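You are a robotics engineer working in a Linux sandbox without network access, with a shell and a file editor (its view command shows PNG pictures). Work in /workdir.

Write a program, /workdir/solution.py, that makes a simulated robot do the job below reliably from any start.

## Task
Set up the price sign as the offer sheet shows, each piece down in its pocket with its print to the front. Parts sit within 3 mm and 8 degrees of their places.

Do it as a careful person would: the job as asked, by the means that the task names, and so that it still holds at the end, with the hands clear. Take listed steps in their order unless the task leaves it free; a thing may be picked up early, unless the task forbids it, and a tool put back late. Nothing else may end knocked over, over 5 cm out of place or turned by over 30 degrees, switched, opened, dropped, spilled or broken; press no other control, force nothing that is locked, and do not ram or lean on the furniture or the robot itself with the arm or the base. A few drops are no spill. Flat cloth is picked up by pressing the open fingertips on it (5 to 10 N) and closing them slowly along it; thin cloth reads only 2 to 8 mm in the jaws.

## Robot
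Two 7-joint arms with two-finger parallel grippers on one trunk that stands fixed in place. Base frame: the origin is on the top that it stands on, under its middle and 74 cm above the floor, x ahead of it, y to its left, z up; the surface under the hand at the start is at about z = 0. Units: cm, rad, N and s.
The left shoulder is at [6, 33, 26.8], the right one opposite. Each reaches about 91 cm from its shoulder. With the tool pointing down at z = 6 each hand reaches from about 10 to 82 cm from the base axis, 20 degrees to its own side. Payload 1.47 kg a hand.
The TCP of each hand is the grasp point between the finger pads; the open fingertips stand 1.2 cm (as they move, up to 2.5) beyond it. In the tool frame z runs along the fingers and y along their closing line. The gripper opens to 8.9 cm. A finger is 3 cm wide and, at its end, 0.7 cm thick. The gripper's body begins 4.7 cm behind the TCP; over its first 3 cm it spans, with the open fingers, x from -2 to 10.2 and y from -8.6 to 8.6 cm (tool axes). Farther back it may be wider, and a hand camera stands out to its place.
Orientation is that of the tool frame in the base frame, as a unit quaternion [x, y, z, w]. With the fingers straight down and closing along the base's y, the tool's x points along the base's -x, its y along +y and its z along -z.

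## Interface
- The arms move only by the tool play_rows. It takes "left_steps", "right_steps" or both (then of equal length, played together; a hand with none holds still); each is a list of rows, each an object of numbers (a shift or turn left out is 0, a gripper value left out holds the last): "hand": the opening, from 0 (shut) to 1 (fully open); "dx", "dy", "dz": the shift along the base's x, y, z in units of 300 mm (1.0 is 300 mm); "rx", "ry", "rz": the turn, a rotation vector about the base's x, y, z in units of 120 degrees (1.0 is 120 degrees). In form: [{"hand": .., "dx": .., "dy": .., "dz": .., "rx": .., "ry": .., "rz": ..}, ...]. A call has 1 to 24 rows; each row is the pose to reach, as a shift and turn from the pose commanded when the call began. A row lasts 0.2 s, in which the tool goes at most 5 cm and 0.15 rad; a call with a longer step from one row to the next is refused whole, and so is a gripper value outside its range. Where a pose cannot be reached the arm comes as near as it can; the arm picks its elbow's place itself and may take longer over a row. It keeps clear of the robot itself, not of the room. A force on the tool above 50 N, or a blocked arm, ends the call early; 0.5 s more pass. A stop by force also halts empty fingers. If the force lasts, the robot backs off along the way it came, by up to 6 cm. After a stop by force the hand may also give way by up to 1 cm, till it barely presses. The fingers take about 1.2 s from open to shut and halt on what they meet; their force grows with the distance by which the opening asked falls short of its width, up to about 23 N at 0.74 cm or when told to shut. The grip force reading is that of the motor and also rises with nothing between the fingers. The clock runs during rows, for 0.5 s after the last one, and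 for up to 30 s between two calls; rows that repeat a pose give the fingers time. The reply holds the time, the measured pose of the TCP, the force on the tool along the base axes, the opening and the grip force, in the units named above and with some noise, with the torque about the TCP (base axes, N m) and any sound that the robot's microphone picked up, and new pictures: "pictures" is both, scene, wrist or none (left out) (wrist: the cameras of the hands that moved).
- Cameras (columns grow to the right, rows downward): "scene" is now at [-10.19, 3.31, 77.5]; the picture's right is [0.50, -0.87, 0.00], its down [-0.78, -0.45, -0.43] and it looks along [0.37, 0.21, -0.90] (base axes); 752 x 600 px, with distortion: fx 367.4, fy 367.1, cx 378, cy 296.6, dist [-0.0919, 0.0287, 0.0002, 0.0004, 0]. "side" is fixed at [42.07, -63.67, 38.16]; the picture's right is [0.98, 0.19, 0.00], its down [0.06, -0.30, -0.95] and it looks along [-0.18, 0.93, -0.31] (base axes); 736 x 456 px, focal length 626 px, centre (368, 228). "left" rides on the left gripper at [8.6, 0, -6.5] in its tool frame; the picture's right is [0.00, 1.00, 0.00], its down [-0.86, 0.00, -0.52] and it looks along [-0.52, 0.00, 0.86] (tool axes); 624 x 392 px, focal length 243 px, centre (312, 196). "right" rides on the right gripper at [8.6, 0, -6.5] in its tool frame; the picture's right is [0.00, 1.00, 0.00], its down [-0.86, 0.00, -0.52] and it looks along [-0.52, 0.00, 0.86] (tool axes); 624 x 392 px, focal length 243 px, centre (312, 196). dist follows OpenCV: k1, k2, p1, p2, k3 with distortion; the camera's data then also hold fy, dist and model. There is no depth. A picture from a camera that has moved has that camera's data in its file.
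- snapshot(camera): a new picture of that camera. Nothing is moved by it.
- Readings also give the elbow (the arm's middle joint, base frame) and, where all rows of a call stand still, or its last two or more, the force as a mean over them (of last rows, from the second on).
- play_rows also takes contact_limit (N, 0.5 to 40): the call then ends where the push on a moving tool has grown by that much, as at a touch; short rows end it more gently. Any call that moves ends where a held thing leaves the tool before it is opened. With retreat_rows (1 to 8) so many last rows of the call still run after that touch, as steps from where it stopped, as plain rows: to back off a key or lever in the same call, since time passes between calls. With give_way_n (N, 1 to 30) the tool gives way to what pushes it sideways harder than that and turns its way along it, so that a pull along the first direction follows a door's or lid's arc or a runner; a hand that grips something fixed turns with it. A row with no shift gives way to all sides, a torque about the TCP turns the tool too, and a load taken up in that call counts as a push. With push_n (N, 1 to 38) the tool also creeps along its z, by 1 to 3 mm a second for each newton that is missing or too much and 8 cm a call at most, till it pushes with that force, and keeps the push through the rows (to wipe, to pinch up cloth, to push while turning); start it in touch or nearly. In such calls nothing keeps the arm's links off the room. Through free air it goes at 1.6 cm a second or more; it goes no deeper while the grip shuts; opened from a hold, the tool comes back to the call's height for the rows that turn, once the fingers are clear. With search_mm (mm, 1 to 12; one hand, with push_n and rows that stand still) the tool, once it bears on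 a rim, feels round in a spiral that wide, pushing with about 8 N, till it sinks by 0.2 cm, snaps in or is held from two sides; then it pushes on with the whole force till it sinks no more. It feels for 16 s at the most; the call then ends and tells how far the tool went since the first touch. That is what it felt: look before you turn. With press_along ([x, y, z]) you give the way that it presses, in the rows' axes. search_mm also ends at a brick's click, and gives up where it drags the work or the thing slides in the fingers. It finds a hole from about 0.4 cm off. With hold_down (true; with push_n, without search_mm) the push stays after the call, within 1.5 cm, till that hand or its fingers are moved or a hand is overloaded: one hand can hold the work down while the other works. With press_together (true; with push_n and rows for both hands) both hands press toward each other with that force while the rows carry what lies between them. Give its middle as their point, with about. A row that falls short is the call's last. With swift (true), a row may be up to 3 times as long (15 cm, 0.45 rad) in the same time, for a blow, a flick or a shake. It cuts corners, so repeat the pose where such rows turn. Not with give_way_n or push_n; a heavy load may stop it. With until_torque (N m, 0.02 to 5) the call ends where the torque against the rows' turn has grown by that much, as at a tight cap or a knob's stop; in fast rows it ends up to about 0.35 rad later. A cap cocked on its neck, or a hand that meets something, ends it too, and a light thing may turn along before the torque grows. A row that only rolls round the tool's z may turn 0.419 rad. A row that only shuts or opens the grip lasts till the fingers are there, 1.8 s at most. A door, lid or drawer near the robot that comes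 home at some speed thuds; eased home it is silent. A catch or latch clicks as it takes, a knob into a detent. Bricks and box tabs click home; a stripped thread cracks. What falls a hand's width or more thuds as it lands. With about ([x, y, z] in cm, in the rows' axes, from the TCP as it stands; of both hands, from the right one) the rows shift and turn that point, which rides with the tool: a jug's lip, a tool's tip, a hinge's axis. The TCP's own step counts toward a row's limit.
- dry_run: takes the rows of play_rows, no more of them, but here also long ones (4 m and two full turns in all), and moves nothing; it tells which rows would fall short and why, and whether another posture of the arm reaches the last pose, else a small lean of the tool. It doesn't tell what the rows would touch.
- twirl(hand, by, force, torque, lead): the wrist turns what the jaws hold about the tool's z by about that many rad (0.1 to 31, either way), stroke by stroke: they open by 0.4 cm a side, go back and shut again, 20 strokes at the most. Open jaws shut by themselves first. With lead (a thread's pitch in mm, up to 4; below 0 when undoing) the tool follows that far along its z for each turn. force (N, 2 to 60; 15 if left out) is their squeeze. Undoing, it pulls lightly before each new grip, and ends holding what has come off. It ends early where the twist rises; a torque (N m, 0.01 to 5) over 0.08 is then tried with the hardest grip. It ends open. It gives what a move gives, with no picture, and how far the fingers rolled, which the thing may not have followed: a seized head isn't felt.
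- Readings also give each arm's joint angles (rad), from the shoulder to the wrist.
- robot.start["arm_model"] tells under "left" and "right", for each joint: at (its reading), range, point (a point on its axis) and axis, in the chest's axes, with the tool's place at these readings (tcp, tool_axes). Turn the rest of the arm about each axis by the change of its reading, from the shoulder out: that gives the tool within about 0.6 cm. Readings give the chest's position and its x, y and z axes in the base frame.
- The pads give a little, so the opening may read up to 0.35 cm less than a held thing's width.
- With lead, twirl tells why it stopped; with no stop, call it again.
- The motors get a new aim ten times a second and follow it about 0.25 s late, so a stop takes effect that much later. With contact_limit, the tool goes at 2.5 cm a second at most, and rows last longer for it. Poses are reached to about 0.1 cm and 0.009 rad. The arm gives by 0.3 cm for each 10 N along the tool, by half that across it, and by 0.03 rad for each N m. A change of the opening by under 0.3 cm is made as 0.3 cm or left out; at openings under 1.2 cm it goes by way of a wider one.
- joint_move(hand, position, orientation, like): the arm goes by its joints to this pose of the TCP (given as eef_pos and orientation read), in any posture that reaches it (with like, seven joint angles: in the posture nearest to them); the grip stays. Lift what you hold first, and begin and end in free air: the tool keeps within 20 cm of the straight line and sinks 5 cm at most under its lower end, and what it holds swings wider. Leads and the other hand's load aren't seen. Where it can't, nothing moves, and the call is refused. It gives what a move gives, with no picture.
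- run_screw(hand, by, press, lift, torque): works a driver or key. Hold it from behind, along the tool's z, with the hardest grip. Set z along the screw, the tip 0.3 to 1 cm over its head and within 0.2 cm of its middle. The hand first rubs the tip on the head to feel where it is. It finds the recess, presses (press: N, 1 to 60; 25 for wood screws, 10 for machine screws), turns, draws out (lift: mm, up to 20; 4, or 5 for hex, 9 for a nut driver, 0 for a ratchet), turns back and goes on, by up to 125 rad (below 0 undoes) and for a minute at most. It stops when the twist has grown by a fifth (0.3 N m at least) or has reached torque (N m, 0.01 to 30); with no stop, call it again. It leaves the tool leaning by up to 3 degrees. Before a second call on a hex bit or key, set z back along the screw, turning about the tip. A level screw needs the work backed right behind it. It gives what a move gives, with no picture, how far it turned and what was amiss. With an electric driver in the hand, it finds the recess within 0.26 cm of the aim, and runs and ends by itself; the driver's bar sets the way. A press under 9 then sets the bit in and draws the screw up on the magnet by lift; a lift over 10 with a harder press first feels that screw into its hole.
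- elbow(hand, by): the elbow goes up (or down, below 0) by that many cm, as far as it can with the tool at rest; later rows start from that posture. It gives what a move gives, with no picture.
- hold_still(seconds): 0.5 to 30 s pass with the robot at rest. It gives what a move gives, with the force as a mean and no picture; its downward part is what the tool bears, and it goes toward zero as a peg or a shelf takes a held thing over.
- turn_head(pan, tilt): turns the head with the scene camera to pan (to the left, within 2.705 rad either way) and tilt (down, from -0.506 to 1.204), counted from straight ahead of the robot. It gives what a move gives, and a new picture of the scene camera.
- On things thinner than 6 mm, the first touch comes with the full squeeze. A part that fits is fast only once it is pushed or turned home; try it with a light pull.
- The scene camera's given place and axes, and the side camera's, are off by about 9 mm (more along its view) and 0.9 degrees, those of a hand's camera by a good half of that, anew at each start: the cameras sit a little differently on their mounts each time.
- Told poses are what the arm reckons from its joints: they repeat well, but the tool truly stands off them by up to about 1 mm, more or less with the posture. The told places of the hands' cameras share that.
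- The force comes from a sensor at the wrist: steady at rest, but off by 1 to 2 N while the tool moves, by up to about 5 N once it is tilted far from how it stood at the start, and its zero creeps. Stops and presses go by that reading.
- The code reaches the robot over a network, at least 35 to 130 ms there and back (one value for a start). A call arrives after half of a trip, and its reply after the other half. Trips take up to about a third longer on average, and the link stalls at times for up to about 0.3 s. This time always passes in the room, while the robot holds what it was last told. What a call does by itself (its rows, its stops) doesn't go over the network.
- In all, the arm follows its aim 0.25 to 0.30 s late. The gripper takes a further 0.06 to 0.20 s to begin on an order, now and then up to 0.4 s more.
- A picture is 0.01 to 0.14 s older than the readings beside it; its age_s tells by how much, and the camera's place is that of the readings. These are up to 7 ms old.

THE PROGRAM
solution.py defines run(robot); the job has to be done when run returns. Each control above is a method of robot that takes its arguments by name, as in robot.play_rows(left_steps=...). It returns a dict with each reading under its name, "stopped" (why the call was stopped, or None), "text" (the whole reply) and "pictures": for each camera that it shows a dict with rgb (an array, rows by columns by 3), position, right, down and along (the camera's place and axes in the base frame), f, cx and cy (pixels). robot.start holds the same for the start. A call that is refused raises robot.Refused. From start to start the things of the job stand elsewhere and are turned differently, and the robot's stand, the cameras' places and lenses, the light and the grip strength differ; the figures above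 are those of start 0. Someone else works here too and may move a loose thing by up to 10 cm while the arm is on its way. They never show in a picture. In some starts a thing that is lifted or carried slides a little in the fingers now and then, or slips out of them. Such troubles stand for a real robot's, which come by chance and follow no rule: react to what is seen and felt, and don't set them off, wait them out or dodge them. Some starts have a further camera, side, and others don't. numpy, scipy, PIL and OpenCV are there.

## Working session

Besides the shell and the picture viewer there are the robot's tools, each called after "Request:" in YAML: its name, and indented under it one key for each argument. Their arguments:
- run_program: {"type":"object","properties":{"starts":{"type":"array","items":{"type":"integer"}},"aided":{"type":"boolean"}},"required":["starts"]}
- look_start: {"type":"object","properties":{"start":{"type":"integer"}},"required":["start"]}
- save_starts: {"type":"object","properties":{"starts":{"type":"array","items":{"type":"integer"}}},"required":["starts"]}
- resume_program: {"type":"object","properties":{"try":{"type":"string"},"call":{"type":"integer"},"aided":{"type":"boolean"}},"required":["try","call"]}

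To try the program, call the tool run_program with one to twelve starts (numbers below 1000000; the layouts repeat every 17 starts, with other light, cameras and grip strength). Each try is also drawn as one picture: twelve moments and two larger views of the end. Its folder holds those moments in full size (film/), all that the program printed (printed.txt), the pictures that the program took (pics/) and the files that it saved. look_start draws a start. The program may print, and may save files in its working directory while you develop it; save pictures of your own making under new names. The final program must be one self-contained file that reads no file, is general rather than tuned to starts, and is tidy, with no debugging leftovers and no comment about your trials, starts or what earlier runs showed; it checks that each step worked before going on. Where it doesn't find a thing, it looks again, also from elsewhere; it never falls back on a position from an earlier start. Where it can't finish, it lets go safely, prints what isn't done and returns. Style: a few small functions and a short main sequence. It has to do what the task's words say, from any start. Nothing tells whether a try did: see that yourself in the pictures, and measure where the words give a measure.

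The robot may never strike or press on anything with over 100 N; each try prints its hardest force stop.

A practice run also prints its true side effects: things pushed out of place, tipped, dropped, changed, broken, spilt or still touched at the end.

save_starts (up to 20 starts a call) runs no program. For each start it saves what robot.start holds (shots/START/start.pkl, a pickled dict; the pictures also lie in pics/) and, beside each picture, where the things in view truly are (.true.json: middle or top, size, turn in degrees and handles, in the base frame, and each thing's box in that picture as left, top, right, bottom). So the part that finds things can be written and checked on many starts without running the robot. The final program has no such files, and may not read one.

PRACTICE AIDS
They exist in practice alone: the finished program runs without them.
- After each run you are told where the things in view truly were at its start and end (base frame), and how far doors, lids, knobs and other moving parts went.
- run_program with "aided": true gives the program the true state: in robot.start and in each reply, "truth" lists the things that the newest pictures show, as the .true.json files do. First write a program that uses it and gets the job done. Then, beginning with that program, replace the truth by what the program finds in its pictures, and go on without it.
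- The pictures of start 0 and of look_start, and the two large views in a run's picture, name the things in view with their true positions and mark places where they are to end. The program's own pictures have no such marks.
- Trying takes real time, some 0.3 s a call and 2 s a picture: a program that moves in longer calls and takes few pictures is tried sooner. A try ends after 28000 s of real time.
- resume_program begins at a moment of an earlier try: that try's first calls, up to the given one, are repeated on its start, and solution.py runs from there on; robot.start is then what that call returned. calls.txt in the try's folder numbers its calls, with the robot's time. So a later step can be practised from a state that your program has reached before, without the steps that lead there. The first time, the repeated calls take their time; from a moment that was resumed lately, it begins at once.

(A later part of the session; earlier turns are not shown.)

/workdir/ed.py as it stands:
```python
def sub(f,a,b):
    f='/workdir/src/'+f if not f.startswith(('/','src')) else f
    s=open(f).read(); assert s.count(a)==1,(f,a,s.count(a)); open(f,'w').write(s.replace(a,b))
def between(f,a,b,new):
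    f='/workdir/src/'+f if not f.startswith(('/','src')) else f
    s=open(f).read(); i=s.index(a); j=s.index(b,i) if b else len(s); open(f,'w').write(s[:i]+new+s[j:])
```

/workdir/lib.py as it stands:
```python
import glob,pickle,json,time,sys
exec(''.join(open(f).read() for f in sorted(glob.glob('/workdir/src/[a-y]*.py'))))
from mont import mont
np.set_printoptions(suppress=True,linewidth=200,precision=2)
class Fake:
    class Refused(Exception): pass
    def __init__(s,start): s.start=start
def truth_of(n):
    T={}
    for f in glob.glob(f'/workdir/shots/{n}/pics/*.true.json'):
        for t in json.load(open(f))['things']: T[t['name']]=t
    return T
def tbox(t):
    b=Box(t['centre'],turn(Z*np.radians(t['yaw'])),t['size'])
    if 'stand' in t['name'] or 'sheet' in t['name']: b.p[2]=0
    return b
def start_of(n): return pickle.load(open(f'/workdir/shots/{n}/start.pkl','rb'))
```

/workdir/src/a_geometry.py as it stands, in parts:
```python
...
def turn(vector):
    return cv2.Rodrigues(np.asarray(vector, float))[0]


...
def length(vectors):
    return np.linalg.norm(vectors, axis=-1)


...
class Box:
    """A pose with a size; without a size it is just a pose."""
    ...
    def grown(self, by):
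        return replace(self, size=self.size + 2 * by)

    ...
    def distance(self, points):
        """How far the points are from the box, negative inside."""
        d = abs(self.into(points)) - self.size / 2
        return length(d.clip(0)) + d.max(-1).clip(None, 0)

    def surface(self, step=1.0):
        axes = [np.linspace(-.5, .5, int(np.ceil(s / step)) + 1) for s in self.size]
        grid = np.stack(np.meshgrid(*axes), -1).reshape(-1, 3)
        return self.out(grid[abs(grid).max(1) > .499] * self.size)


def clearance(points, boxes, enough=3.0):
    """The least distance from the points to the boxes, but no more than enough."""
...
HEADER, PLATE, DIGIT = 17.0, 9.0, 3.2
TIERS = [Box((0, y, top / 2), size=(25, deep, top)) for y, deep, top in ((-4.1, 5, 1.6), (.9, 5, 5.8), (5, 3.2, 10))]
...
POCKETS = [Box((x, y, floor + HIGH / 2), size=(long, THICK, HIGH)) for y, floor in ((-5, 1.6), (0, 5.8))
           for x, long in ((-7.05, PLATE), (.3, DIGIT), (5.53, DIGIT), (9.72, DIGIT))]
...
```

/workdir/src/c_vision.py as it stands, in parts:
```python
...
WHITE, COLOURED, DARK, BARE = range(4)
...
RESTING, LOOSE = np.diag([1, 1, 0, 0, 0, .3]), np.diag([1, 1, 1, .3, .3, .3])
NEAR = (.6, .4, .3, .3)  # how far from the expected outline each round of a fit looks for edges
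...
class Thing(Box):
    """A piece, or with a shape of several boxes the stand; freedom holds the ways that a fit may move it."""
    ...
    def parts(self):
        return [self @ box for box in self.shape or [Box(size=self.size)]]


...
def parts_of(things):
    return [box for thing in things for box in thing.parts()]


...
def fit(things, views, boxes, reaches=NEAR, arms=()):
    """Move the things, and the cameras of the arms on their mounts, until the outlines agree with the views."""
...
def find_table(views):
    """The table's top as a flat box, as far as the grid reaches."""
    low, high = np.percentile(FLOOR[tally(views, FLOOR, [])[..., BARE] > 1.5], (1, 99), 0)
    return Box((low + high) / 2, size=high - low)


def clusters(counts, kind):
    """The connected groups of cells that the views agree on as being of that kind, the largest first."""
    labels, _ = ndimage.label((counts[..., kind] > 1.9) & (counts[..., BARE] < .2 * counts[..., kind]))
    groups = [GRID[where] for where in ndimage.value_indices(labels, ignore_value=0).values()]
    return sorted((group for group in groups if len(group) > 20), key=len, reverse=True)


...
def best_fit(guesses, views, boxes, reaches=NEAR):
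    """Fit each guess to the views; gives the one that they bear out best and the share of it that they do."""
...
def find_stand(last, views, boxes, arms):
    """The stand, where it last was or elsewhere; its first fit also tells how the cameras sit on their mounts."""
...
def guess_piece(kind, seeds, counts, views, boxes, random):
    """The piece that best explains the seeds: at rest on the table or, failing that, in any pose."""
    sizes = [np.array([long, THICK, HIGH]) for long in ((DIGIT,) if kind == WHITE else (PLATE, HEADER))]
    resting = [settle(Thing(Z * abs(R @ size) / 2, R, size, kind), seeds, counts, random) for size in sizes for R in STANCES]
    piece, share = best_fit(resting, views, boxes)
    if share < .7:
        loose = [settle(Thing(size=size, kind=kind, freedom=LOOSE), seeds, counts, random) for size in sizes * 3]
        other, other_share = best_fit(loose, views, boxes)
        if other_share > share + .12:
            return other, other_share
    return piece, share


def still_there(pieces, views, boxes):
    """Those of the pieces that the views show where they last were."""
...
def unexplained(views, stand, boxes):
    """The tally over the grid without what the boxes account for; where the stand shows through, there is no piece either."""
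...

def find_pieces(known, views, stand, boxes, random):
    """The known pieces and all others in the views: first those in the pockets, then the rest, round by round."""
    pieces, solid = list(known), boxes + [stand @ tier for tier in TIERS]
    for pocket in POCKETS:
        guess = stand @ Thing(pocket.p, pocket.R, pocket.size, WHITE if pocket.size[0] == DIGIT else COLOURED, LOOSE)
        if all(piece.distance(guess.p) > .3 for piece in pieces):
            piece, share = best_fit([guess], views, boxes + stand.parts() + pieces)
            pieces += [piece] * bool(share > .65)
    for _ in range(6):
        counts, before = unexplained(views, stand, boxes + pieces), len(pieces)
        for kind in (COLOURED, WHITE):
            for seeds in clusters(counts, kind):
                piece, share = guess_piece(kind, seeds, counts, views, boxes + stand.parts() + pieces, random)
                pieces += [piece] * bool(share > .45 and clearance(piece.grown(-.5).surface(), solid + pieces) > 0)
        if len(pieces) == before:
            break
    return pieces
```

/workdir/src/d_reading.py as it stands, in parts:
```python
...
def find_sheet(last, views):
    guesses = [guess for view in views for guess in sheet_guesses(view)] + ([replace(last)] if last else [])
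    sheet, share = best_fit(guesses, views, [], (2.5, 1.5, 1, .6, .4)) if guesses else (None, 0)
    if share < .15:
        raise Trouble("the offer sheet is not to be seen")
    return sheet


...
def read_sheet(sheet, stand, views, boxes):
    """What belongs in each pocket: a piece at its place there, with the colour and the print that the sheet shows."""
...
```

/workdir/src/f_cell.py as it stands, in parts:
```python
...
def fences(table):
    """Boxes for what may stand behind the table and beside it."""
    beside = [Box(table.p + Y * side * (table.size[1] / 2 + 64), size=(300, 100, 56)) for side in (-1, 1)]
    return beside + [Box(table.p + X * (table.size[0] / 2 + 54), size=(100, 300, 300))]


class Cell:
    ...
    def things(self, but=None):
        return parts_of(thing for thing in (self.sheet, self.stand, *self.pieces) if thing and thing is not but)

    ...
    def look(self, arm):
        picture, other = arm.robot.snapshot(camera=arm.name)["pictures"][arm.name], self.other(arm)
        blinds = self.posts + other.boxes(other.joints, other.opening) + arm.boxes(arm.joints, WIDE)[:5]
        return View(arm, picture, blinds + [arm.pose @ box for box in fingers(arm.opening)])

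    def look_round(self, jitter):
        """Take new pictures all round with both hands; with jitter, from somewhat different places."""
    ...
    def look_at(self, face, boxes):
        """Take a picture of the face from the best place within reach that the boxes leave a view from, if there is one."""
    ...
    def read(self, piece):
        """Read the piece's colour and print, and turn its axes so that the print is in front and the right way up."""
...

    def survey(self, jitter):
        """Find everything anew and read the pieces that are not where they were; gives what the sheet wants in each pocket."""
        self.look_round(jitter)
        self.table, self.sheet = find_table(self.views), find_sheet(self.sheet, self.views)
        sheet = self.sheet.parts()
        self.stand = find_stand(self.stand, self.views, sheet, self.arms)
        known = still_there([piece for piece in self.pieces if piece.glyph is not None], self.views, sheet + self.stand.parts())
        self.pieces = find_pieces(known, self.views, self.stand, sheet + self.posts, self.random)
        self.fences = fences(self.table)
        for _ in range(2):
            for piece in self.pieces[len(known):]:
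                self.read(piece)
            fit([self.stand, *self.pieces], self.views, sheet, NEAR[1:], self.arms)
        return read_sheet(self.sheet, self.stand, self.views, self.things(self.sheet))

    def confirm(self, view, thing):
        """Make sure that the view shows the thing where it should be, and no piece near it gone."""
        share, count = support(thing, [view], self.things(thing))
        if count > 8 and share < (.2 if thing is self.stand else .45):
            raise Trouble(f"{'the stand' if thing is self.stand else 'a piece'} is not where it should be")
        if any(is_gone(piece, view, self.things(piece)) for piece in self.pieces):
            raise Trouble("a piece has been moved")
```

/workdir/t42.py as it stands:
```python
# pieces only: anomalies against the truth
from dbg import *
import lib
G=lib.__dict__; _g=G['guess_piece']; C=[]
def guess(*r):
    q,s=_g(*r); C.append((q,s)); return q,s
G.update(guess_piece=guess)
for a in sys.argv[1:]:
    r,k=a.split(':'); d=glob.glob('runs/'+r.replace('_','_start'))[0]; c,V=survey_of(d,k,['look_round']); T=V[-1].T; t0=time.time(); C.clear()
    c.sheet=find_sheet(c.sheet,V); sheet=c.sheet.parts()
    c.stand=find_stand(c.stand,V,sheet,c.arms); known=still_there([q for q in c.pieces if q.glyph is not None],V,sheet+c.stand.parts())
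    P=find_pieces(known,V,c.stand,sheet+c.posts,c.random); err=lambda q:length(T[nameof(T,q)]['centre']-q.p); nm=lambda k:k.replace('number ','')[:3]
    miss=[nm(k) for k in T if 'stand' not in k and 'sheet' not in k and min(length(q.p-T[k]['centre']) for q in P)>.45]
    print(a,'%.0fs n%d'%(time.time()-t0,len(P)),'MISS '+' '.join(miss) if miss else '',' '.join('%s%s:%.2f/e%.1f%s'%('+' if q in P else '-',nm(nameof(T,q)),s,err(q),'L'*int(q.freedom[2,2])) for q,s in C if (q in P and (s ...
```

View /tmp/z.png

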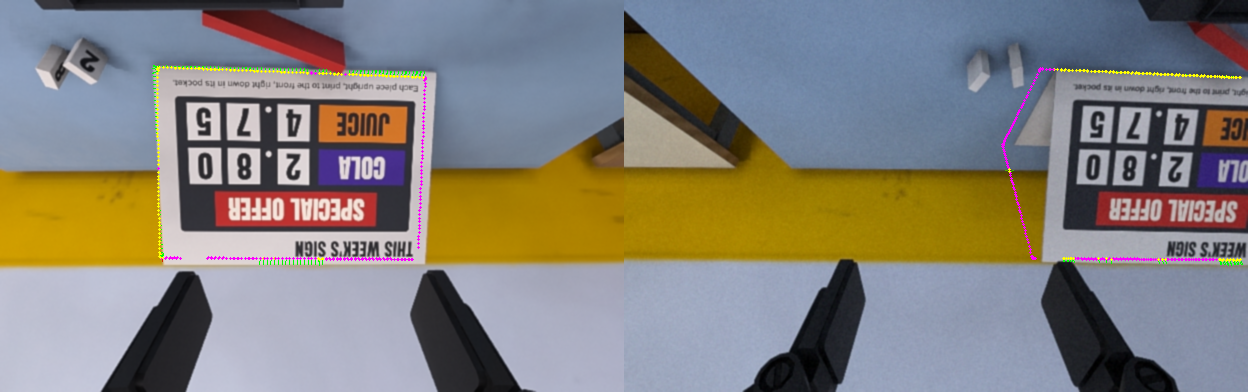

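```bash
cd /workdir; export OMP_NUM_THREADS=1; python3 - <<'E'
from ed import *
between('c_vision.py','def find_pieces(',None,'''def find_pieces(known, views, stand, boxes, random):
    """The known pieces, those in the pockets and all others in the views; and the places that call for a closer look."""
    pieces, doubts, solid = list(known), [], boxes + [stand @ tier for tier in TIERS]
    for pocket in POCKETS:
        guess = stand @ Thing(pocket.p, pocket.R, pocket.size, WHITE if pocket.size[0] == DIGIT else COLOURED, LOOSE)
        if all(piece.distance(guess.p) > .3 for piece in pieces):
            piece, share = best_fit([guess], views, boxes + stand.parts() + pieces)
            pieces += [piece] * bool(share > .65)
    for _ in range(6):
        counts, before, riddles = unexplained(views, stand, [box.grown(.5) for box in boxes] + pieces), len(pieces), []
        for kind in (COLOURED, WHITE):
            for seeds in clusters(counts, kind):
                piece, share = guess_piece(kind, seeds, counts, views, boxes + stand.parts() + pieces, random)
                if share > .45 and clearance(piece.grown(-.5).surface(), solid + pieces) > 0:
                    pieces.append(piece)
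                    doubts += [piece.p] * bool(piece.freedom is LOOSE or share < .55)
                elif len(seeds) > 150 and seeds[:, 2].min() < 11:
                    riddles.append(seeds.mean(0))
        if len(pieces) == before:
            break
    return pieces, doubts + riddles
''')
sub('c_vision.py','other, other_share = best_fit(loose, views, boxes)','other, other_share = best_fit(loose, views, boxes, (1.2, .9) + NEAR)')
sub('c_vision.py','for size in sizes * 3]','for size in sizes * 4]')
between('f_cell.py','    def survey(','    def confirm(','''    def find_all(self):
        """Find the pieces, keeping what is read of those that have not moved, and look closer where there is doubt."""
        boxes, looked = self.sheet.parts() + self.posts, []
        known = still_there([piece for piece in self.pieces if piece.glyph is not None], self.views, boxes + self.stand.parts())
        while True:
            self.pieces, doubts = find_pieces(known, self.views, self.stand, boxes, self.random)
            doubts = [place for place in doubts if all(length(place - other) > 8 for other in looked)]
            if not doubts or len(looked) == 2:
                return
            looked.append(doubts[0])
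            for angle in np.arange(5) * np.pi * .4:
                self.look_at(Box(doubts[0], turn(Z * angle) @ turn(X * -.8), (1, 3, 1)), parts_of([self.sheet, self.stand]))

    def survey(self, jitter):
        """Find everything anew and read the pieces that are not where they were; gives what the sheet wants in each pocket."""
        self.look_round(jitter)
        self.table, self.sheet = find_table(self.views), find_sheet(self.sheet, self.views)
        self.stand = find_stand(self.stand, self.views, self.sheet.parts(), self.arms)
        self.sheet, self.fences = find_sheet(self.sheet, self.views), fences(self.table)
        self.find_all()
        unread = [piece for piece in self.pieces if piece.glyph is None]
        for _ in range(2):
            for piece in unread:
                self.read(piece)
            fit([self.stand, *self.pieces], self.views, self.sheet.parts(), NEAR[1:], self.arms)
        return read_sheet(self.sheet, self.stand, self.views, self.things(self.sheet))

''')
sub('/workdir/t42.py',"P=find_pieces(known,V,c.stand,sheet+c.posts,c.random);","c.sheet=find_sheet(c.sheet,V); sheet=c.sheet.parts(); P,D=find_pieces(known,V,c.stand,sheet+c.posts,c.random);")
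sub('/workdir/t42.py',"'MISS '+' '.join(miss) if miss else '',","'MISS '+' '.join(miss) if miss else '','D',*[x.round() for x in D],")
sub('/workdir/t42.py',"(s>.33 or err(q)<.45))","s>.4 and err(q)>.45)")
E
(timeout 570 python3 t42.py 013_22:{1,2,14,16} 013_18:{1,4} 013_13:{3,6,7} 013_14:{1,2,3} 013_19:{1,4,11} > /tmp/a.txt 2>&1 & timeout 570 python3 t42.py 013_13:{1,8,21} 013_16:{1,3} 013_15:{1,3} 013_12:{1,8} 010_5:{4,5,8,9} > /tmp/b.txt 2>&1; wait); cat /tmp/a.txt /tmp/b.txt | cut -c1-220
```

```text
013_22:1 30s n13  D +fiv:0.58/e0.1
013_22:2 16s n13  D 
013_22:14 16s n13  D [32. -6.  9.] +zer:0.82/e0.1L
013_22:16 17s n13  D [32. -6.  9.] +zer:0.82/e0.1L -eig:0.63/e3.0L -eig:0.59/e3.1L
013_18:1 28s n13  D +eig:0.58/e0.2
013_18:4 19s n13  D [33. -0.  8.] +eig:0.91/e0.1L
013_13:3 19s n13  D [29. 17.  5.] +jui:0.92/e0.1L -jui:0.47/e5.9 -jui:0.49/e5.9
013_13:6 18s n13  D [27.  5.  4.] +sev:0.79/e0.1L
013_13:7 18s n13  D [27.  5.  4.] -sev:0.48/e6.5 +sev:0.57/e0.4L -sev:0.60/e2.2
013_14:1 23s n13  D 
013_14:2 18s n13  D -col:0.42/e3.2L
013_14:3 10s n13  D 
013_19:1 27s n13  D +eig:0.61/e0.1
013_19:4 18s n13  D -col:0.72/e1.0L
Traceback (most recent call last):
  File "/workdir/t42.py", line 11, in <module>
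    c.stand=find_stand(c.stand,V,sheet,c.arms); known=still_there([q for q in c.pieces if q.glyph is not None],V,sheet+c.stand.parts())
            ~~~~~~~~~~^^^^^^^^^^^^^^^^^^^^^^^^
  File "<string>", line 605, in find_stand
lib.Trouble: the stand is not to be seen
013_13:1 21s n13  D -tea:0.45/e2.3L
013_13:8 24s n13 MISS fou D [19.  9.  2.] +jui:0.56/e0.0 +fou:0.70/e0.6L
013_13:21 20s n13  D +eig:0.61/e0.1
013_16:1 21s n13  D +two:0.62/e0.1 -wat:0.42/e12.5 -wat:0.42/e12.5
013_16:3 20s n13  D +two:0.60/e0.0 -col:0.45/e8.9 -col:0.46/e8.9
013_15:1 33s n13  D +jui:0.63/e0.1 -jui:0.50/e2.6 +one:0.62/e0.1 +zer:0.61/e0.2 -sev:0.63/e10.5
013_15:3 24s n13  D 
013_12:1 40s n13  D +jui:0.56/e0.1 +tea:0.57/e0.2 -wat:0.41/e4.1 +eig:0.64/e0.1
013_12:8 19s n13  D [ 29. -16.   9.] +two:0.83/e0.1L -col:0.55/e5.8L
010_5:4 19s n13  D [40. 10.  2.] +off:0.70/e0.2L -off:0.55/e3.8
010_5:5 20s n13  D [40. 10.  3.] +off:0.73/e0.3L
010_5:8 23s n13  D [40. 10.  2.] +off:0.80/e0.2L +two:0.64/e0.1
010_5:9 20s n13  D [40. 10.  2.] +off:0.82/e0.1L
```

```bash
cd /workdir && ls && wc -l src/*.py && cat build.sh && cat src/a_geometry.py src/b_arm.py
```

```text
__pycache__
build.sh
dbg.py
dev.py
ed.py
geo.py
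kin.py
lib.py
mont.py
pics
runs
shots
solution.py
split.py
src
start0
t1.py
t10.py
t11.py
t12.py
t13.py
t14.py
t15.py
t16.py
t2.py
t20.py
t21.py
t22.py
t23.py
t24.py
t25.py
t26.py
t27.py
t28.py
t29.py
t2lib.py
t3.py
t30.py
t31.py
t32.py
t33.py
t34.py
t35.py
t36.py
t37.py
t38.py
t39.py
t4.py
t40.py
t41.py
t42.py
t43.py
t44.py
t45.py
t5.py
t6.py
t7.py
t8.py
t9.py
tmp
  119 src/a_geometry.py
  224 src/b_arm.py
  318 src/c_vision.py
  120 src/d_reading.py
  146 src/e_planning.py
  144 src/f_cell.py
  223 src/g_work.py
   72 src/z_dev.py
 1366 total
#!/bin/bash
cd /workdir; if [ "$1" = dev ]; then cat src/[a-y]*.py src/z_dev.py > solution.py; else cat src/[a-y]*.py > solution.py; fi; python3 -m py_compile solution.py && wc -l solution.py
"""Set up the price sign as the offer sheet shows.

The hand cameras survey the table and read the sheet and the pieces; each piece is then carried to its
pocket, by way of the table if it has to be stood up or gripped anew. Lengths are in cm, angles in rad.
"""
import collections
import contextlib
import functools
import itertools
from dataclasses import dataclass, field, replace

import cv2
import numpy as np
from scipy import ndimage
from scipy.optimize import linear_sum_assignment
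from scipy.spatial.transform import Rotation

X, Y, Z = np.eye(3)
CORNERS = np.array(list(itertools.product((-.5, .5), repeat=3)))
EDGES = np.array([pair for pair in itertools.combinations(CORNERS, 2) if (pair[0] != pair[1]).sum() == 1])


class Trouble(Exception):
    """A step did not work."""


# ---------------------------------------------------------------- geometry

def turn(vector):
    return cv2.Rodrigues(np.asarray(vector, float))[0]


def rotvec(matrix):
    return Rotation.from_matrix(matrix).as_rotvec()


def length(vectors):
    return np.linalg.norm(vectors, axis=-1)


@dataclass(eq=False)
class Box:
    """A pose with a size; without a size it is just a pose."""
    p: np.ndarray = (0, 0, 0)
    R: np.ndarray = field(default_factory=lambda: np.eye(3))
    size: np.ndarray = (0, 0, 0)

    def __post_init__(self):
        self.p, self.size = np.array(self.p, float), np.array(self.size, float)

    def __matmul__(self, other):
        return replace(other, p=self.out(other.p), R=self.R @ other.R)

    def out(self, points):
        return points @ self.R.T + self.p

    def into(self, points):
        return (points - self.p) @ self.R

    def inverse(self):
        return Box(-self.p @ self.R, self.R.T)

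    def shifted(self, by):
        return replace(self, p=self.p + by)

    def grown(self, by):
        return replace(self, size=self.size + 2 * by)

    def off(self, other):
        """The distance and the angle to another pose."""
        return length(self.p - other.p), length(rotvec(self.R @ other.R.T))

    def distance(self, points):
        """How far the points are from the box, negative inside."""
        d = abs(self.into(points)) - self.size / 2
        return length(d.clip(0)) + d.max(-1).clip(None, 0)

    def surface(self, step=1.0):
        axes = [np.linspace(-.5, .5, int(np.ceil(s / step)) + 1) for s in self.size]
        grid = np.stack(np.meshgrid(*axes), -1).reshape(-1, 3)
        return self.out(grid[abs(grid).max(1) > .499] * self.size)


def clearance(points, boxes, enough=3.0):
    """The least distance from the points to the boxes, but no more than enough."""
    low, high = points.min(0), points.max(0)
    middle, radius = (low + high) / 2, length(high - low) / 2
    gaps = abs(np.einsum("bi,bij->bj", middle - [b.p for b in boxes], [b.R for b in boxes])) - [b.size / 2 for b in boxes]
    near = np.flatnonzero(length(gaps.clip(0)) < radius + enough)
    return min([enough] + [boxes[i].distance(points).min() for i in near])


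def hidden(eye, points, boxes):
    """Which points lie in or behind a box, as seen from the eye."""
    rays, covered = points - eye, np.zeros(len(points), bool)
    if not len(points) or not boxes:
        return covered
    middle, centres = rays.mean(0), np.array([b.p for b in boxes]) - eye
    miss = length(centres - np.outer((centres @ middle / (middle @ middle)).clip(0, 1), middle))
    for i in np.flatnonzero(miss < length([b.size for b in boxes]) / 2 + length(rays - middle).max()):
        origin, half, along = boxes[i].into(eye)[:, None], boxes[i].size[:, None] / 2 - .02, (rays @ boxes[i].R).T + 1e-9
        a, b = (-half - origin) / along, (half - origin) / along
        covered |= np.minimum(a, b).max(0).clip(0) < np.maximum(a, b).min(0).clip(None, 1)
    return covered


# Pieces, stand and sheet share their axes: x to the reader's right, y away from the reader, z up.
THICK, HIGH = 1.4, 4.8
HEADER, PLATE, DIGIT = 17.0, 9.0, 3.2
TIERS = [Box((0, y, top / 2), size=(25, deep, top)) for y, deep, top in ((-4.1, 5, 1.6), (.9, 5, 5.8), (5, 3.2, 10))]
RIMS = [Box((0, y, z), size=(wide, 2.2, 1)) for y, z, wide in ((-5, 2.1, 24.2), (0, 6.3, 24.2), (5, 10.5, 18.2))]
POCKETS = [Box((x, y, floor + HIGH / 2), size=(long, THICK, HIGH)) for y, floor in ((-5, 1.6), (0, 5.8))
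           for x, long in ((-7.05, PLATE), (.3, DIGIT), (5.53, DIGIT), (9.72, DIGIT))]
POCKETS += [Box((0, 5, 10 + HIGH / 2), size=(HEADER, THICK, HIGH))]
SHEET = [Box((0, -2.9, 13.25), turn(X * -.468), (42, .4, 29.7)), Box((0, 6.7, 13.25), turn(X * .22), (42, .4, 27)),
         Box((0, 0, .2), size=(42, 19.3, .4))]
TABLE = Box((30, 0, -10), size=(300, 300, 20))
POST = [Box((0, 0, 4.8), turn(Z * a), (9.2, 3.8, 9.6)) for a in np.arange(4) * np.pi / 4]
POST += [Box((-2, 0, 10.8), size=(19.5, 5.2, 2.8)), Box((-8, 0, 44), turn(Y * -.25), (4, 4, 68))]


# ---------------------------------------------------------------- the arms

WIDE = 8.89
PARKED = np.array([-1.5, -.7, 0, 2.3, 0, 1.5, 0])  # joint angles: folded up and turned outward
UNWOUND = np.array([9, 9, 9, 9, 9, 9, 2.9])  # bounds for the joint angles that keep the wrist from its stop,
EASY = np.array([9, 9, 9, 2.98, 1.8, 9, 2.9])  # and also the arm from folding tight or twisting
CAMERA = Box((8.6, 0, -6.5), turn(Y * -.542) @ turn(Z * np.pi / 2))
HAND = [Box((0, 0, -6.3), size=(5, 11.4, 3.2)), Box((0, 0, -11.5), size=(7, 10.6, 7.2)),
        Box((-4.2, 0, -10.2), size=(2.4, 2.8, 4.4)), Box((9.4, 0, -8.4), size=(3.4, 3.2, 3.8)),
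        Box((6, 0, -10.5), turn(Y * -.6), (5.4, 1.4, 1.4))]


def tool_axes(heading, lean=0.0):
    """Fingers down, the hand camera looking along heading, the fingers leant that way by lean."""
    return turn(Z * heading) @ turn(Y * -lean) @ np.diag([-1., 1, -1])


def fingertip(opening):
    """How far the fingertips stand beyond the TCP."""
    return np.sqrt(5.5 ** 2 - (opening / 2 - .9) ** 2) - 3.02


def fingers(opening):
    boxes = []
    for side in (-1, 1):
        tip = np.array([0, side * opening / 2, fingertip(opening)])
        boxes += [Box(tip + (0, side * .35, -.45), size=(3, .7, .9)), Box(tip + (0, side * .7, -2.65), size=(3.1, 1.4, 3.7)),
                  Box(tip + (0, side * 2.9, -6.35), turn(X * side * -.68), (2.6, 4.8, 1.4))]
    return boxes


@functools.cache
def hand_points(opening):
    return np.vstack([box.surface(.8) for box in fingers(opening)] + [box.surface(1.6) for box in HAND])


class Arm:
    """One arm: its kinematics, its last readings and its moves."""

    def __init__(self, robot, name):
        self.robot, self.name, self.reading = robot, name, robot.start
        model = robot.start["arm_model"][name]
        chest = Box(robot.start["chest position"], np.array(robot.start["chest axes"]).T)
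        self.at, self.points = np.array(model["at"]), chest.out(np.array(model["point"]))
        self.axes = np.array(model["axis"]) @ chest.R.T
        self.low, self.high = np.array(model["range"]).T + [[.06], [-.06]]
        self.low[1] = -1.1  # leant farther back, the arm folds onto itself
        self.home = chest @ Box(model["tcp"], turn(rotvec(np.array(model["tool_axes"]).T)))
        self.base, self.side = self.points[0] * (1, 1, 0), np.sign(self.points[0, 1])
        self.column = [Box(self.base + Z * 16, turn(Z * a), (11, 4.6, 32)) for a in np.arange(4) * np.pi / 4]
        self.column += [Box(self.base + (-2, 0, 1), size=(17, 12.6, 2))]
        self.mount = np.zeros(6)  # how its camera's true shift and turn differ from the told ones
        self.table_colour, self.came_from = None, self.joints

    def read(self, key):
        return np.array(self.reading[f"{self.name}_{key}"], float)

    @property
    def pose(self):
        return Box(self.read("eef_pos"), Rotation.from_quat(self.read("orientation")).as_matrix())

    @property
    def joints(self):
        return self.read("joint angles")

    @property
    def opening(self):
        return round(float(self.read("grip_width")), 1)

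    def forward(self, q):
        """The tool's pose, and a point and the axis of each joint."""
        R, t, points, axes = np.eye(3), np.zeros(3), [], []
        for point, axis, angle in zip(self.points, self.axes, q - self.at):
            points.append(R @ point + t)
            axes.append(R @ axis)
            R = R @ turn(axis * angle)
            t = points[-1] - R @ point
        return Box(R @ self.home.p + t, R @ self.home.R), np.array(points), np.array(axes)

    def solve(self, goal, q, free_wrist=False):
        """The joint angles near q that reach the goal, or None."""
        for step in range(25):
            tool, points, axes = self.forward(q)
            error = np.r_[goal.p - tool.p, 20 * cv2.Rodrigues(goal.R @ tool.R.T)[0].ravel()]
            if length(error) < .05:
                return q
            J = np.vstack([np.cross(axes, tool.p - points).T, 20 * axes.T])
            for _ in range(2):
                d = J.T @ np.linalg.solve(J @ J.T + .3 * np.eye(6), error)
                J = J * ~((q <= self.low) & (d < 0) | (q >= self.high) & (d > 0))
            q = q + d / max(1, abs(d).max() / .4)
            if free_wrist and step < 8:
                q[6] = (q[6] + np.pi) % (2 * np.pi) - np.pi
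            q = q.clip(self.low, self.high)
        return None

    def postures(self, goal, boxes):
        """Joint angles that reach the goal with the links clear of the boxes, the plainest first."""
        away = goal.out(Z * -20) - self.base
        for swivel, wrist in ((0, 0), (.6, 0), (-.6, 0), (0, 1.5), (0, -1.5), (0, 2.8), (0, -2.8)):
            q = np.array([np.arctan2(away[1], away[0]) * self.axes[0, 2] - swivel, -.2, swivel, 2.3, wrist, np.cos(wrist), 0])
            tool, _, axes = self.forward(q)
            q[6] = np.arctan2(np.cross(tool.R[:, 0], goal.R[:, 0]) @ axes[6], tool.R[:, 0] @ goal.R[:, 0])
            q = self.solve(goal, q, free_wrist=True)
            if q is not None and self.link_room(q, boxes) > 0:
                yield q

    def skeleton(self, q):
        """The bends of the arm from the shoulder to the hand, and the axis that each link swings about."""
        tool, points, axes = self.forward(q)
        forearm = points[4] + axes[4] * ((points[3] - points[4]) @ axes[4])
        return [*points[1:4], forearm, points[4], tool.out(Z * -24.7), tool.out(Z * -17)], axes[[1, 3, 3, 3, 5, 5]]

    def link_room(self, q, boxes):
        """How far the links stay from the boxes, and the wrist from the arm's own column and shoulder."""
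        bends, _ = self.skeleton(q)
        links = np.vstack([np.linspace(a, b, n + 1)[1:] for a, b, n in zip(bends, bends[1:], (6, 1, 2, 7, 2, 2))])
        boxes = [box for box in boxes if box not in self.column]
        return min(clearance(links[1:-4], boxes, 9) - 6.5, clearance(links[-4:], boxes + self.column, 7) - 4.6,
                   length(links[-5:] - bends[0]).min() - 13)

    def boxes(self, q, opening):
        """The arm above its column and its hand, in boxes."""
        bends, axes = self.skeleton(q)
        boxes = [Box(bends[0], turn(self.axes[0] * q[0]), (12, 23, 12))]
        for a, b, axis, wide in zip(bends, bends[1:], axes, (13, 13, 13, 11, 11, 8)):
            along = (b - a) / length(b - a)
            across = np.cross(axis, along) / length(np.cross(axis, along))
            boxes.append(Box((a + b) / 2, np.c_[across, np.cross(along, across), along], (9, wide, length(b - a) + 8)))
        tool = self.forward(q)[0]
        return boxes + [tool @ box for box in HAND + fingers(opening)]

    def call(self, control, **arguments):
        """Run a control; raises Trouble if it is refused, else returns why it was stopped, or None."""
        try:
            self.reading = getattr(self.robot, control)(**arguments)
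        except self.robot.Refused as refusal:
            raise Trouble(f"{control} was refused: {refusal}") from None
        return self.reading["stopped"]

    def rows(self, poses):
        """The poses as rows, counted from where the tool stands."""
        here, rows, spin = self.pose, [], np.zeros(3)
        for pose in poses:
            short = rotvec(pose.R @ here.R.T)
            spin = min(short, short * (1 - 2 * np.pi / max(length(short), 1e-6)), key=lambda v: length(v - spin))
            values = np.r_[(pose.p - here.p) / 30, spin / np.radians(120)]
            rows.append(dict(zip(("dx", "dy", "dz", "rx", "ry", "rz"), values.tolist())))
        return {f"{self.name}_steps": rows}

    def reaches(self, path):
        return "fall short" not in self.robot.dry_run(**self.rows(path))["text"]

    def follow(self, path, step=3.0, **options):
        """Move straight through the poses; returns why the move was stopped, or None."""
        poses = subdivide([self.pose, *path], step, .13)
        for first in range(0, len(poses), 24):
            stopped = self.call("play_rows", **self.rows(poses[first:first + 24]), **options)
            if stopped:
                return stopped
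        return None

    def move(self, path, step=3.0, **options):
        stopped = self.follow(path, step, **options)
        if stopped or self.pose.off(path[-1])[0] > .5:
            raise Trouble(f"the {self.name} arm was stopped: {stopped or 'it fell short'}")

    def grip(self, opening):
        self.call("play_rows", **{f"{self.name}_steps": [{"hand": opening / WIDE}]})

    def swing(self, q, goal=None):
        """Move by the joints to q, in stretches so short that the robot needs no detour; tells whether it was allowed."""
        track = np.array([self.forward(step)[0].p for step in np.linspace(self.joints, q, 9)])
        if length(track - np.linspace(track[0], track[-1], 9)).max() > 12 or track[:, 2].min() < track[[0, -1], 2].min() - 3:
            return self.swing((self.joints + q) / 2) and self.swing(q, goal)
        goal = goal or self.forward(q)[0]
        try:
            stopped = self.call("joint_move", hand=self.name, position=goal.p.tolist(), like=q.tolist(),
                                orientation=Rotation.from_matrix(goal.R).as_quat().tolist())
        except Trouble:
            return False
        if stopped:
            raise Trouble(f"the {self.name} arm was stopped: {stopped}")
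        return True

    def travel(self, goal, q, boxes):
        """Take the empty hand to the goal and the posture q, if need be by backing out and by way of raised postures."""
        hand, boxes = hand_points(self.opening), boxes + [TABLE.shifted(Z * HIGH)]

        def room(step):
            return min(self.link_room(step, boxes) + 1, clearance(self.forward(step)[0].out(hand), boxes) - .8)

        for back, shares in itertools.product(([], [self.came_from]), ((), (.5,), (0,), (1,), (0, 1))):
            here, least = self.joints, min(0, room(self.joints) - .1)
            between = [start + (q - start) * share for start in back or [here] for share in shares]
            ways = back + [np.r_[way[0] + .7 * way[2], -.5, 0, 2.1, way[4:]] for way in between]
            steps = [step for a, b in zip([here] + ways, ways + [q]) for step in np.linspace(a, b, int(abs(b - a).max() / .08) + 2)]
            if all(room(step) > least * (index < 4) for index, step in enumerate(steps)) and all(map(self.swing, ways)):
                self.came_from = self.joints
                if self.swing(q, goal):
                    return True
                if abs(self.joints - q).max() < .5:
                    break
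        return False

    def can_follow(self, q, path, boxes, bounds=UNWOUND):
        """Whether the arm, starting from q, gets through the poses with its links clear and its joints within the bounds."""
        for pose in subdivide(path, 5, .25):
            last, q = q, self.solve(pose, q)
            if q is None or np.any(abs(q) > bounds) or abs(q - last).max() > .8 or self.link_room(q, boxes) < 0:
                return False
        return True


def subdivide(path, step, angle):
    """The poses after the first along the straight lines of the path, at most step and angle apart."""
    poses = []
    for a, b in zip(path, path[1:]):
        spin = rotvec(b.R @ a.R.T)
        count = int(max(length(b.p - a.p) / step, length(spin) / angle)) + 1
        poses += [Box(a.p + (b.p - a.p) * s, turn(spin * s) @ a.R) for s in np.arange(1, count + 1) / count]
    return poses
```

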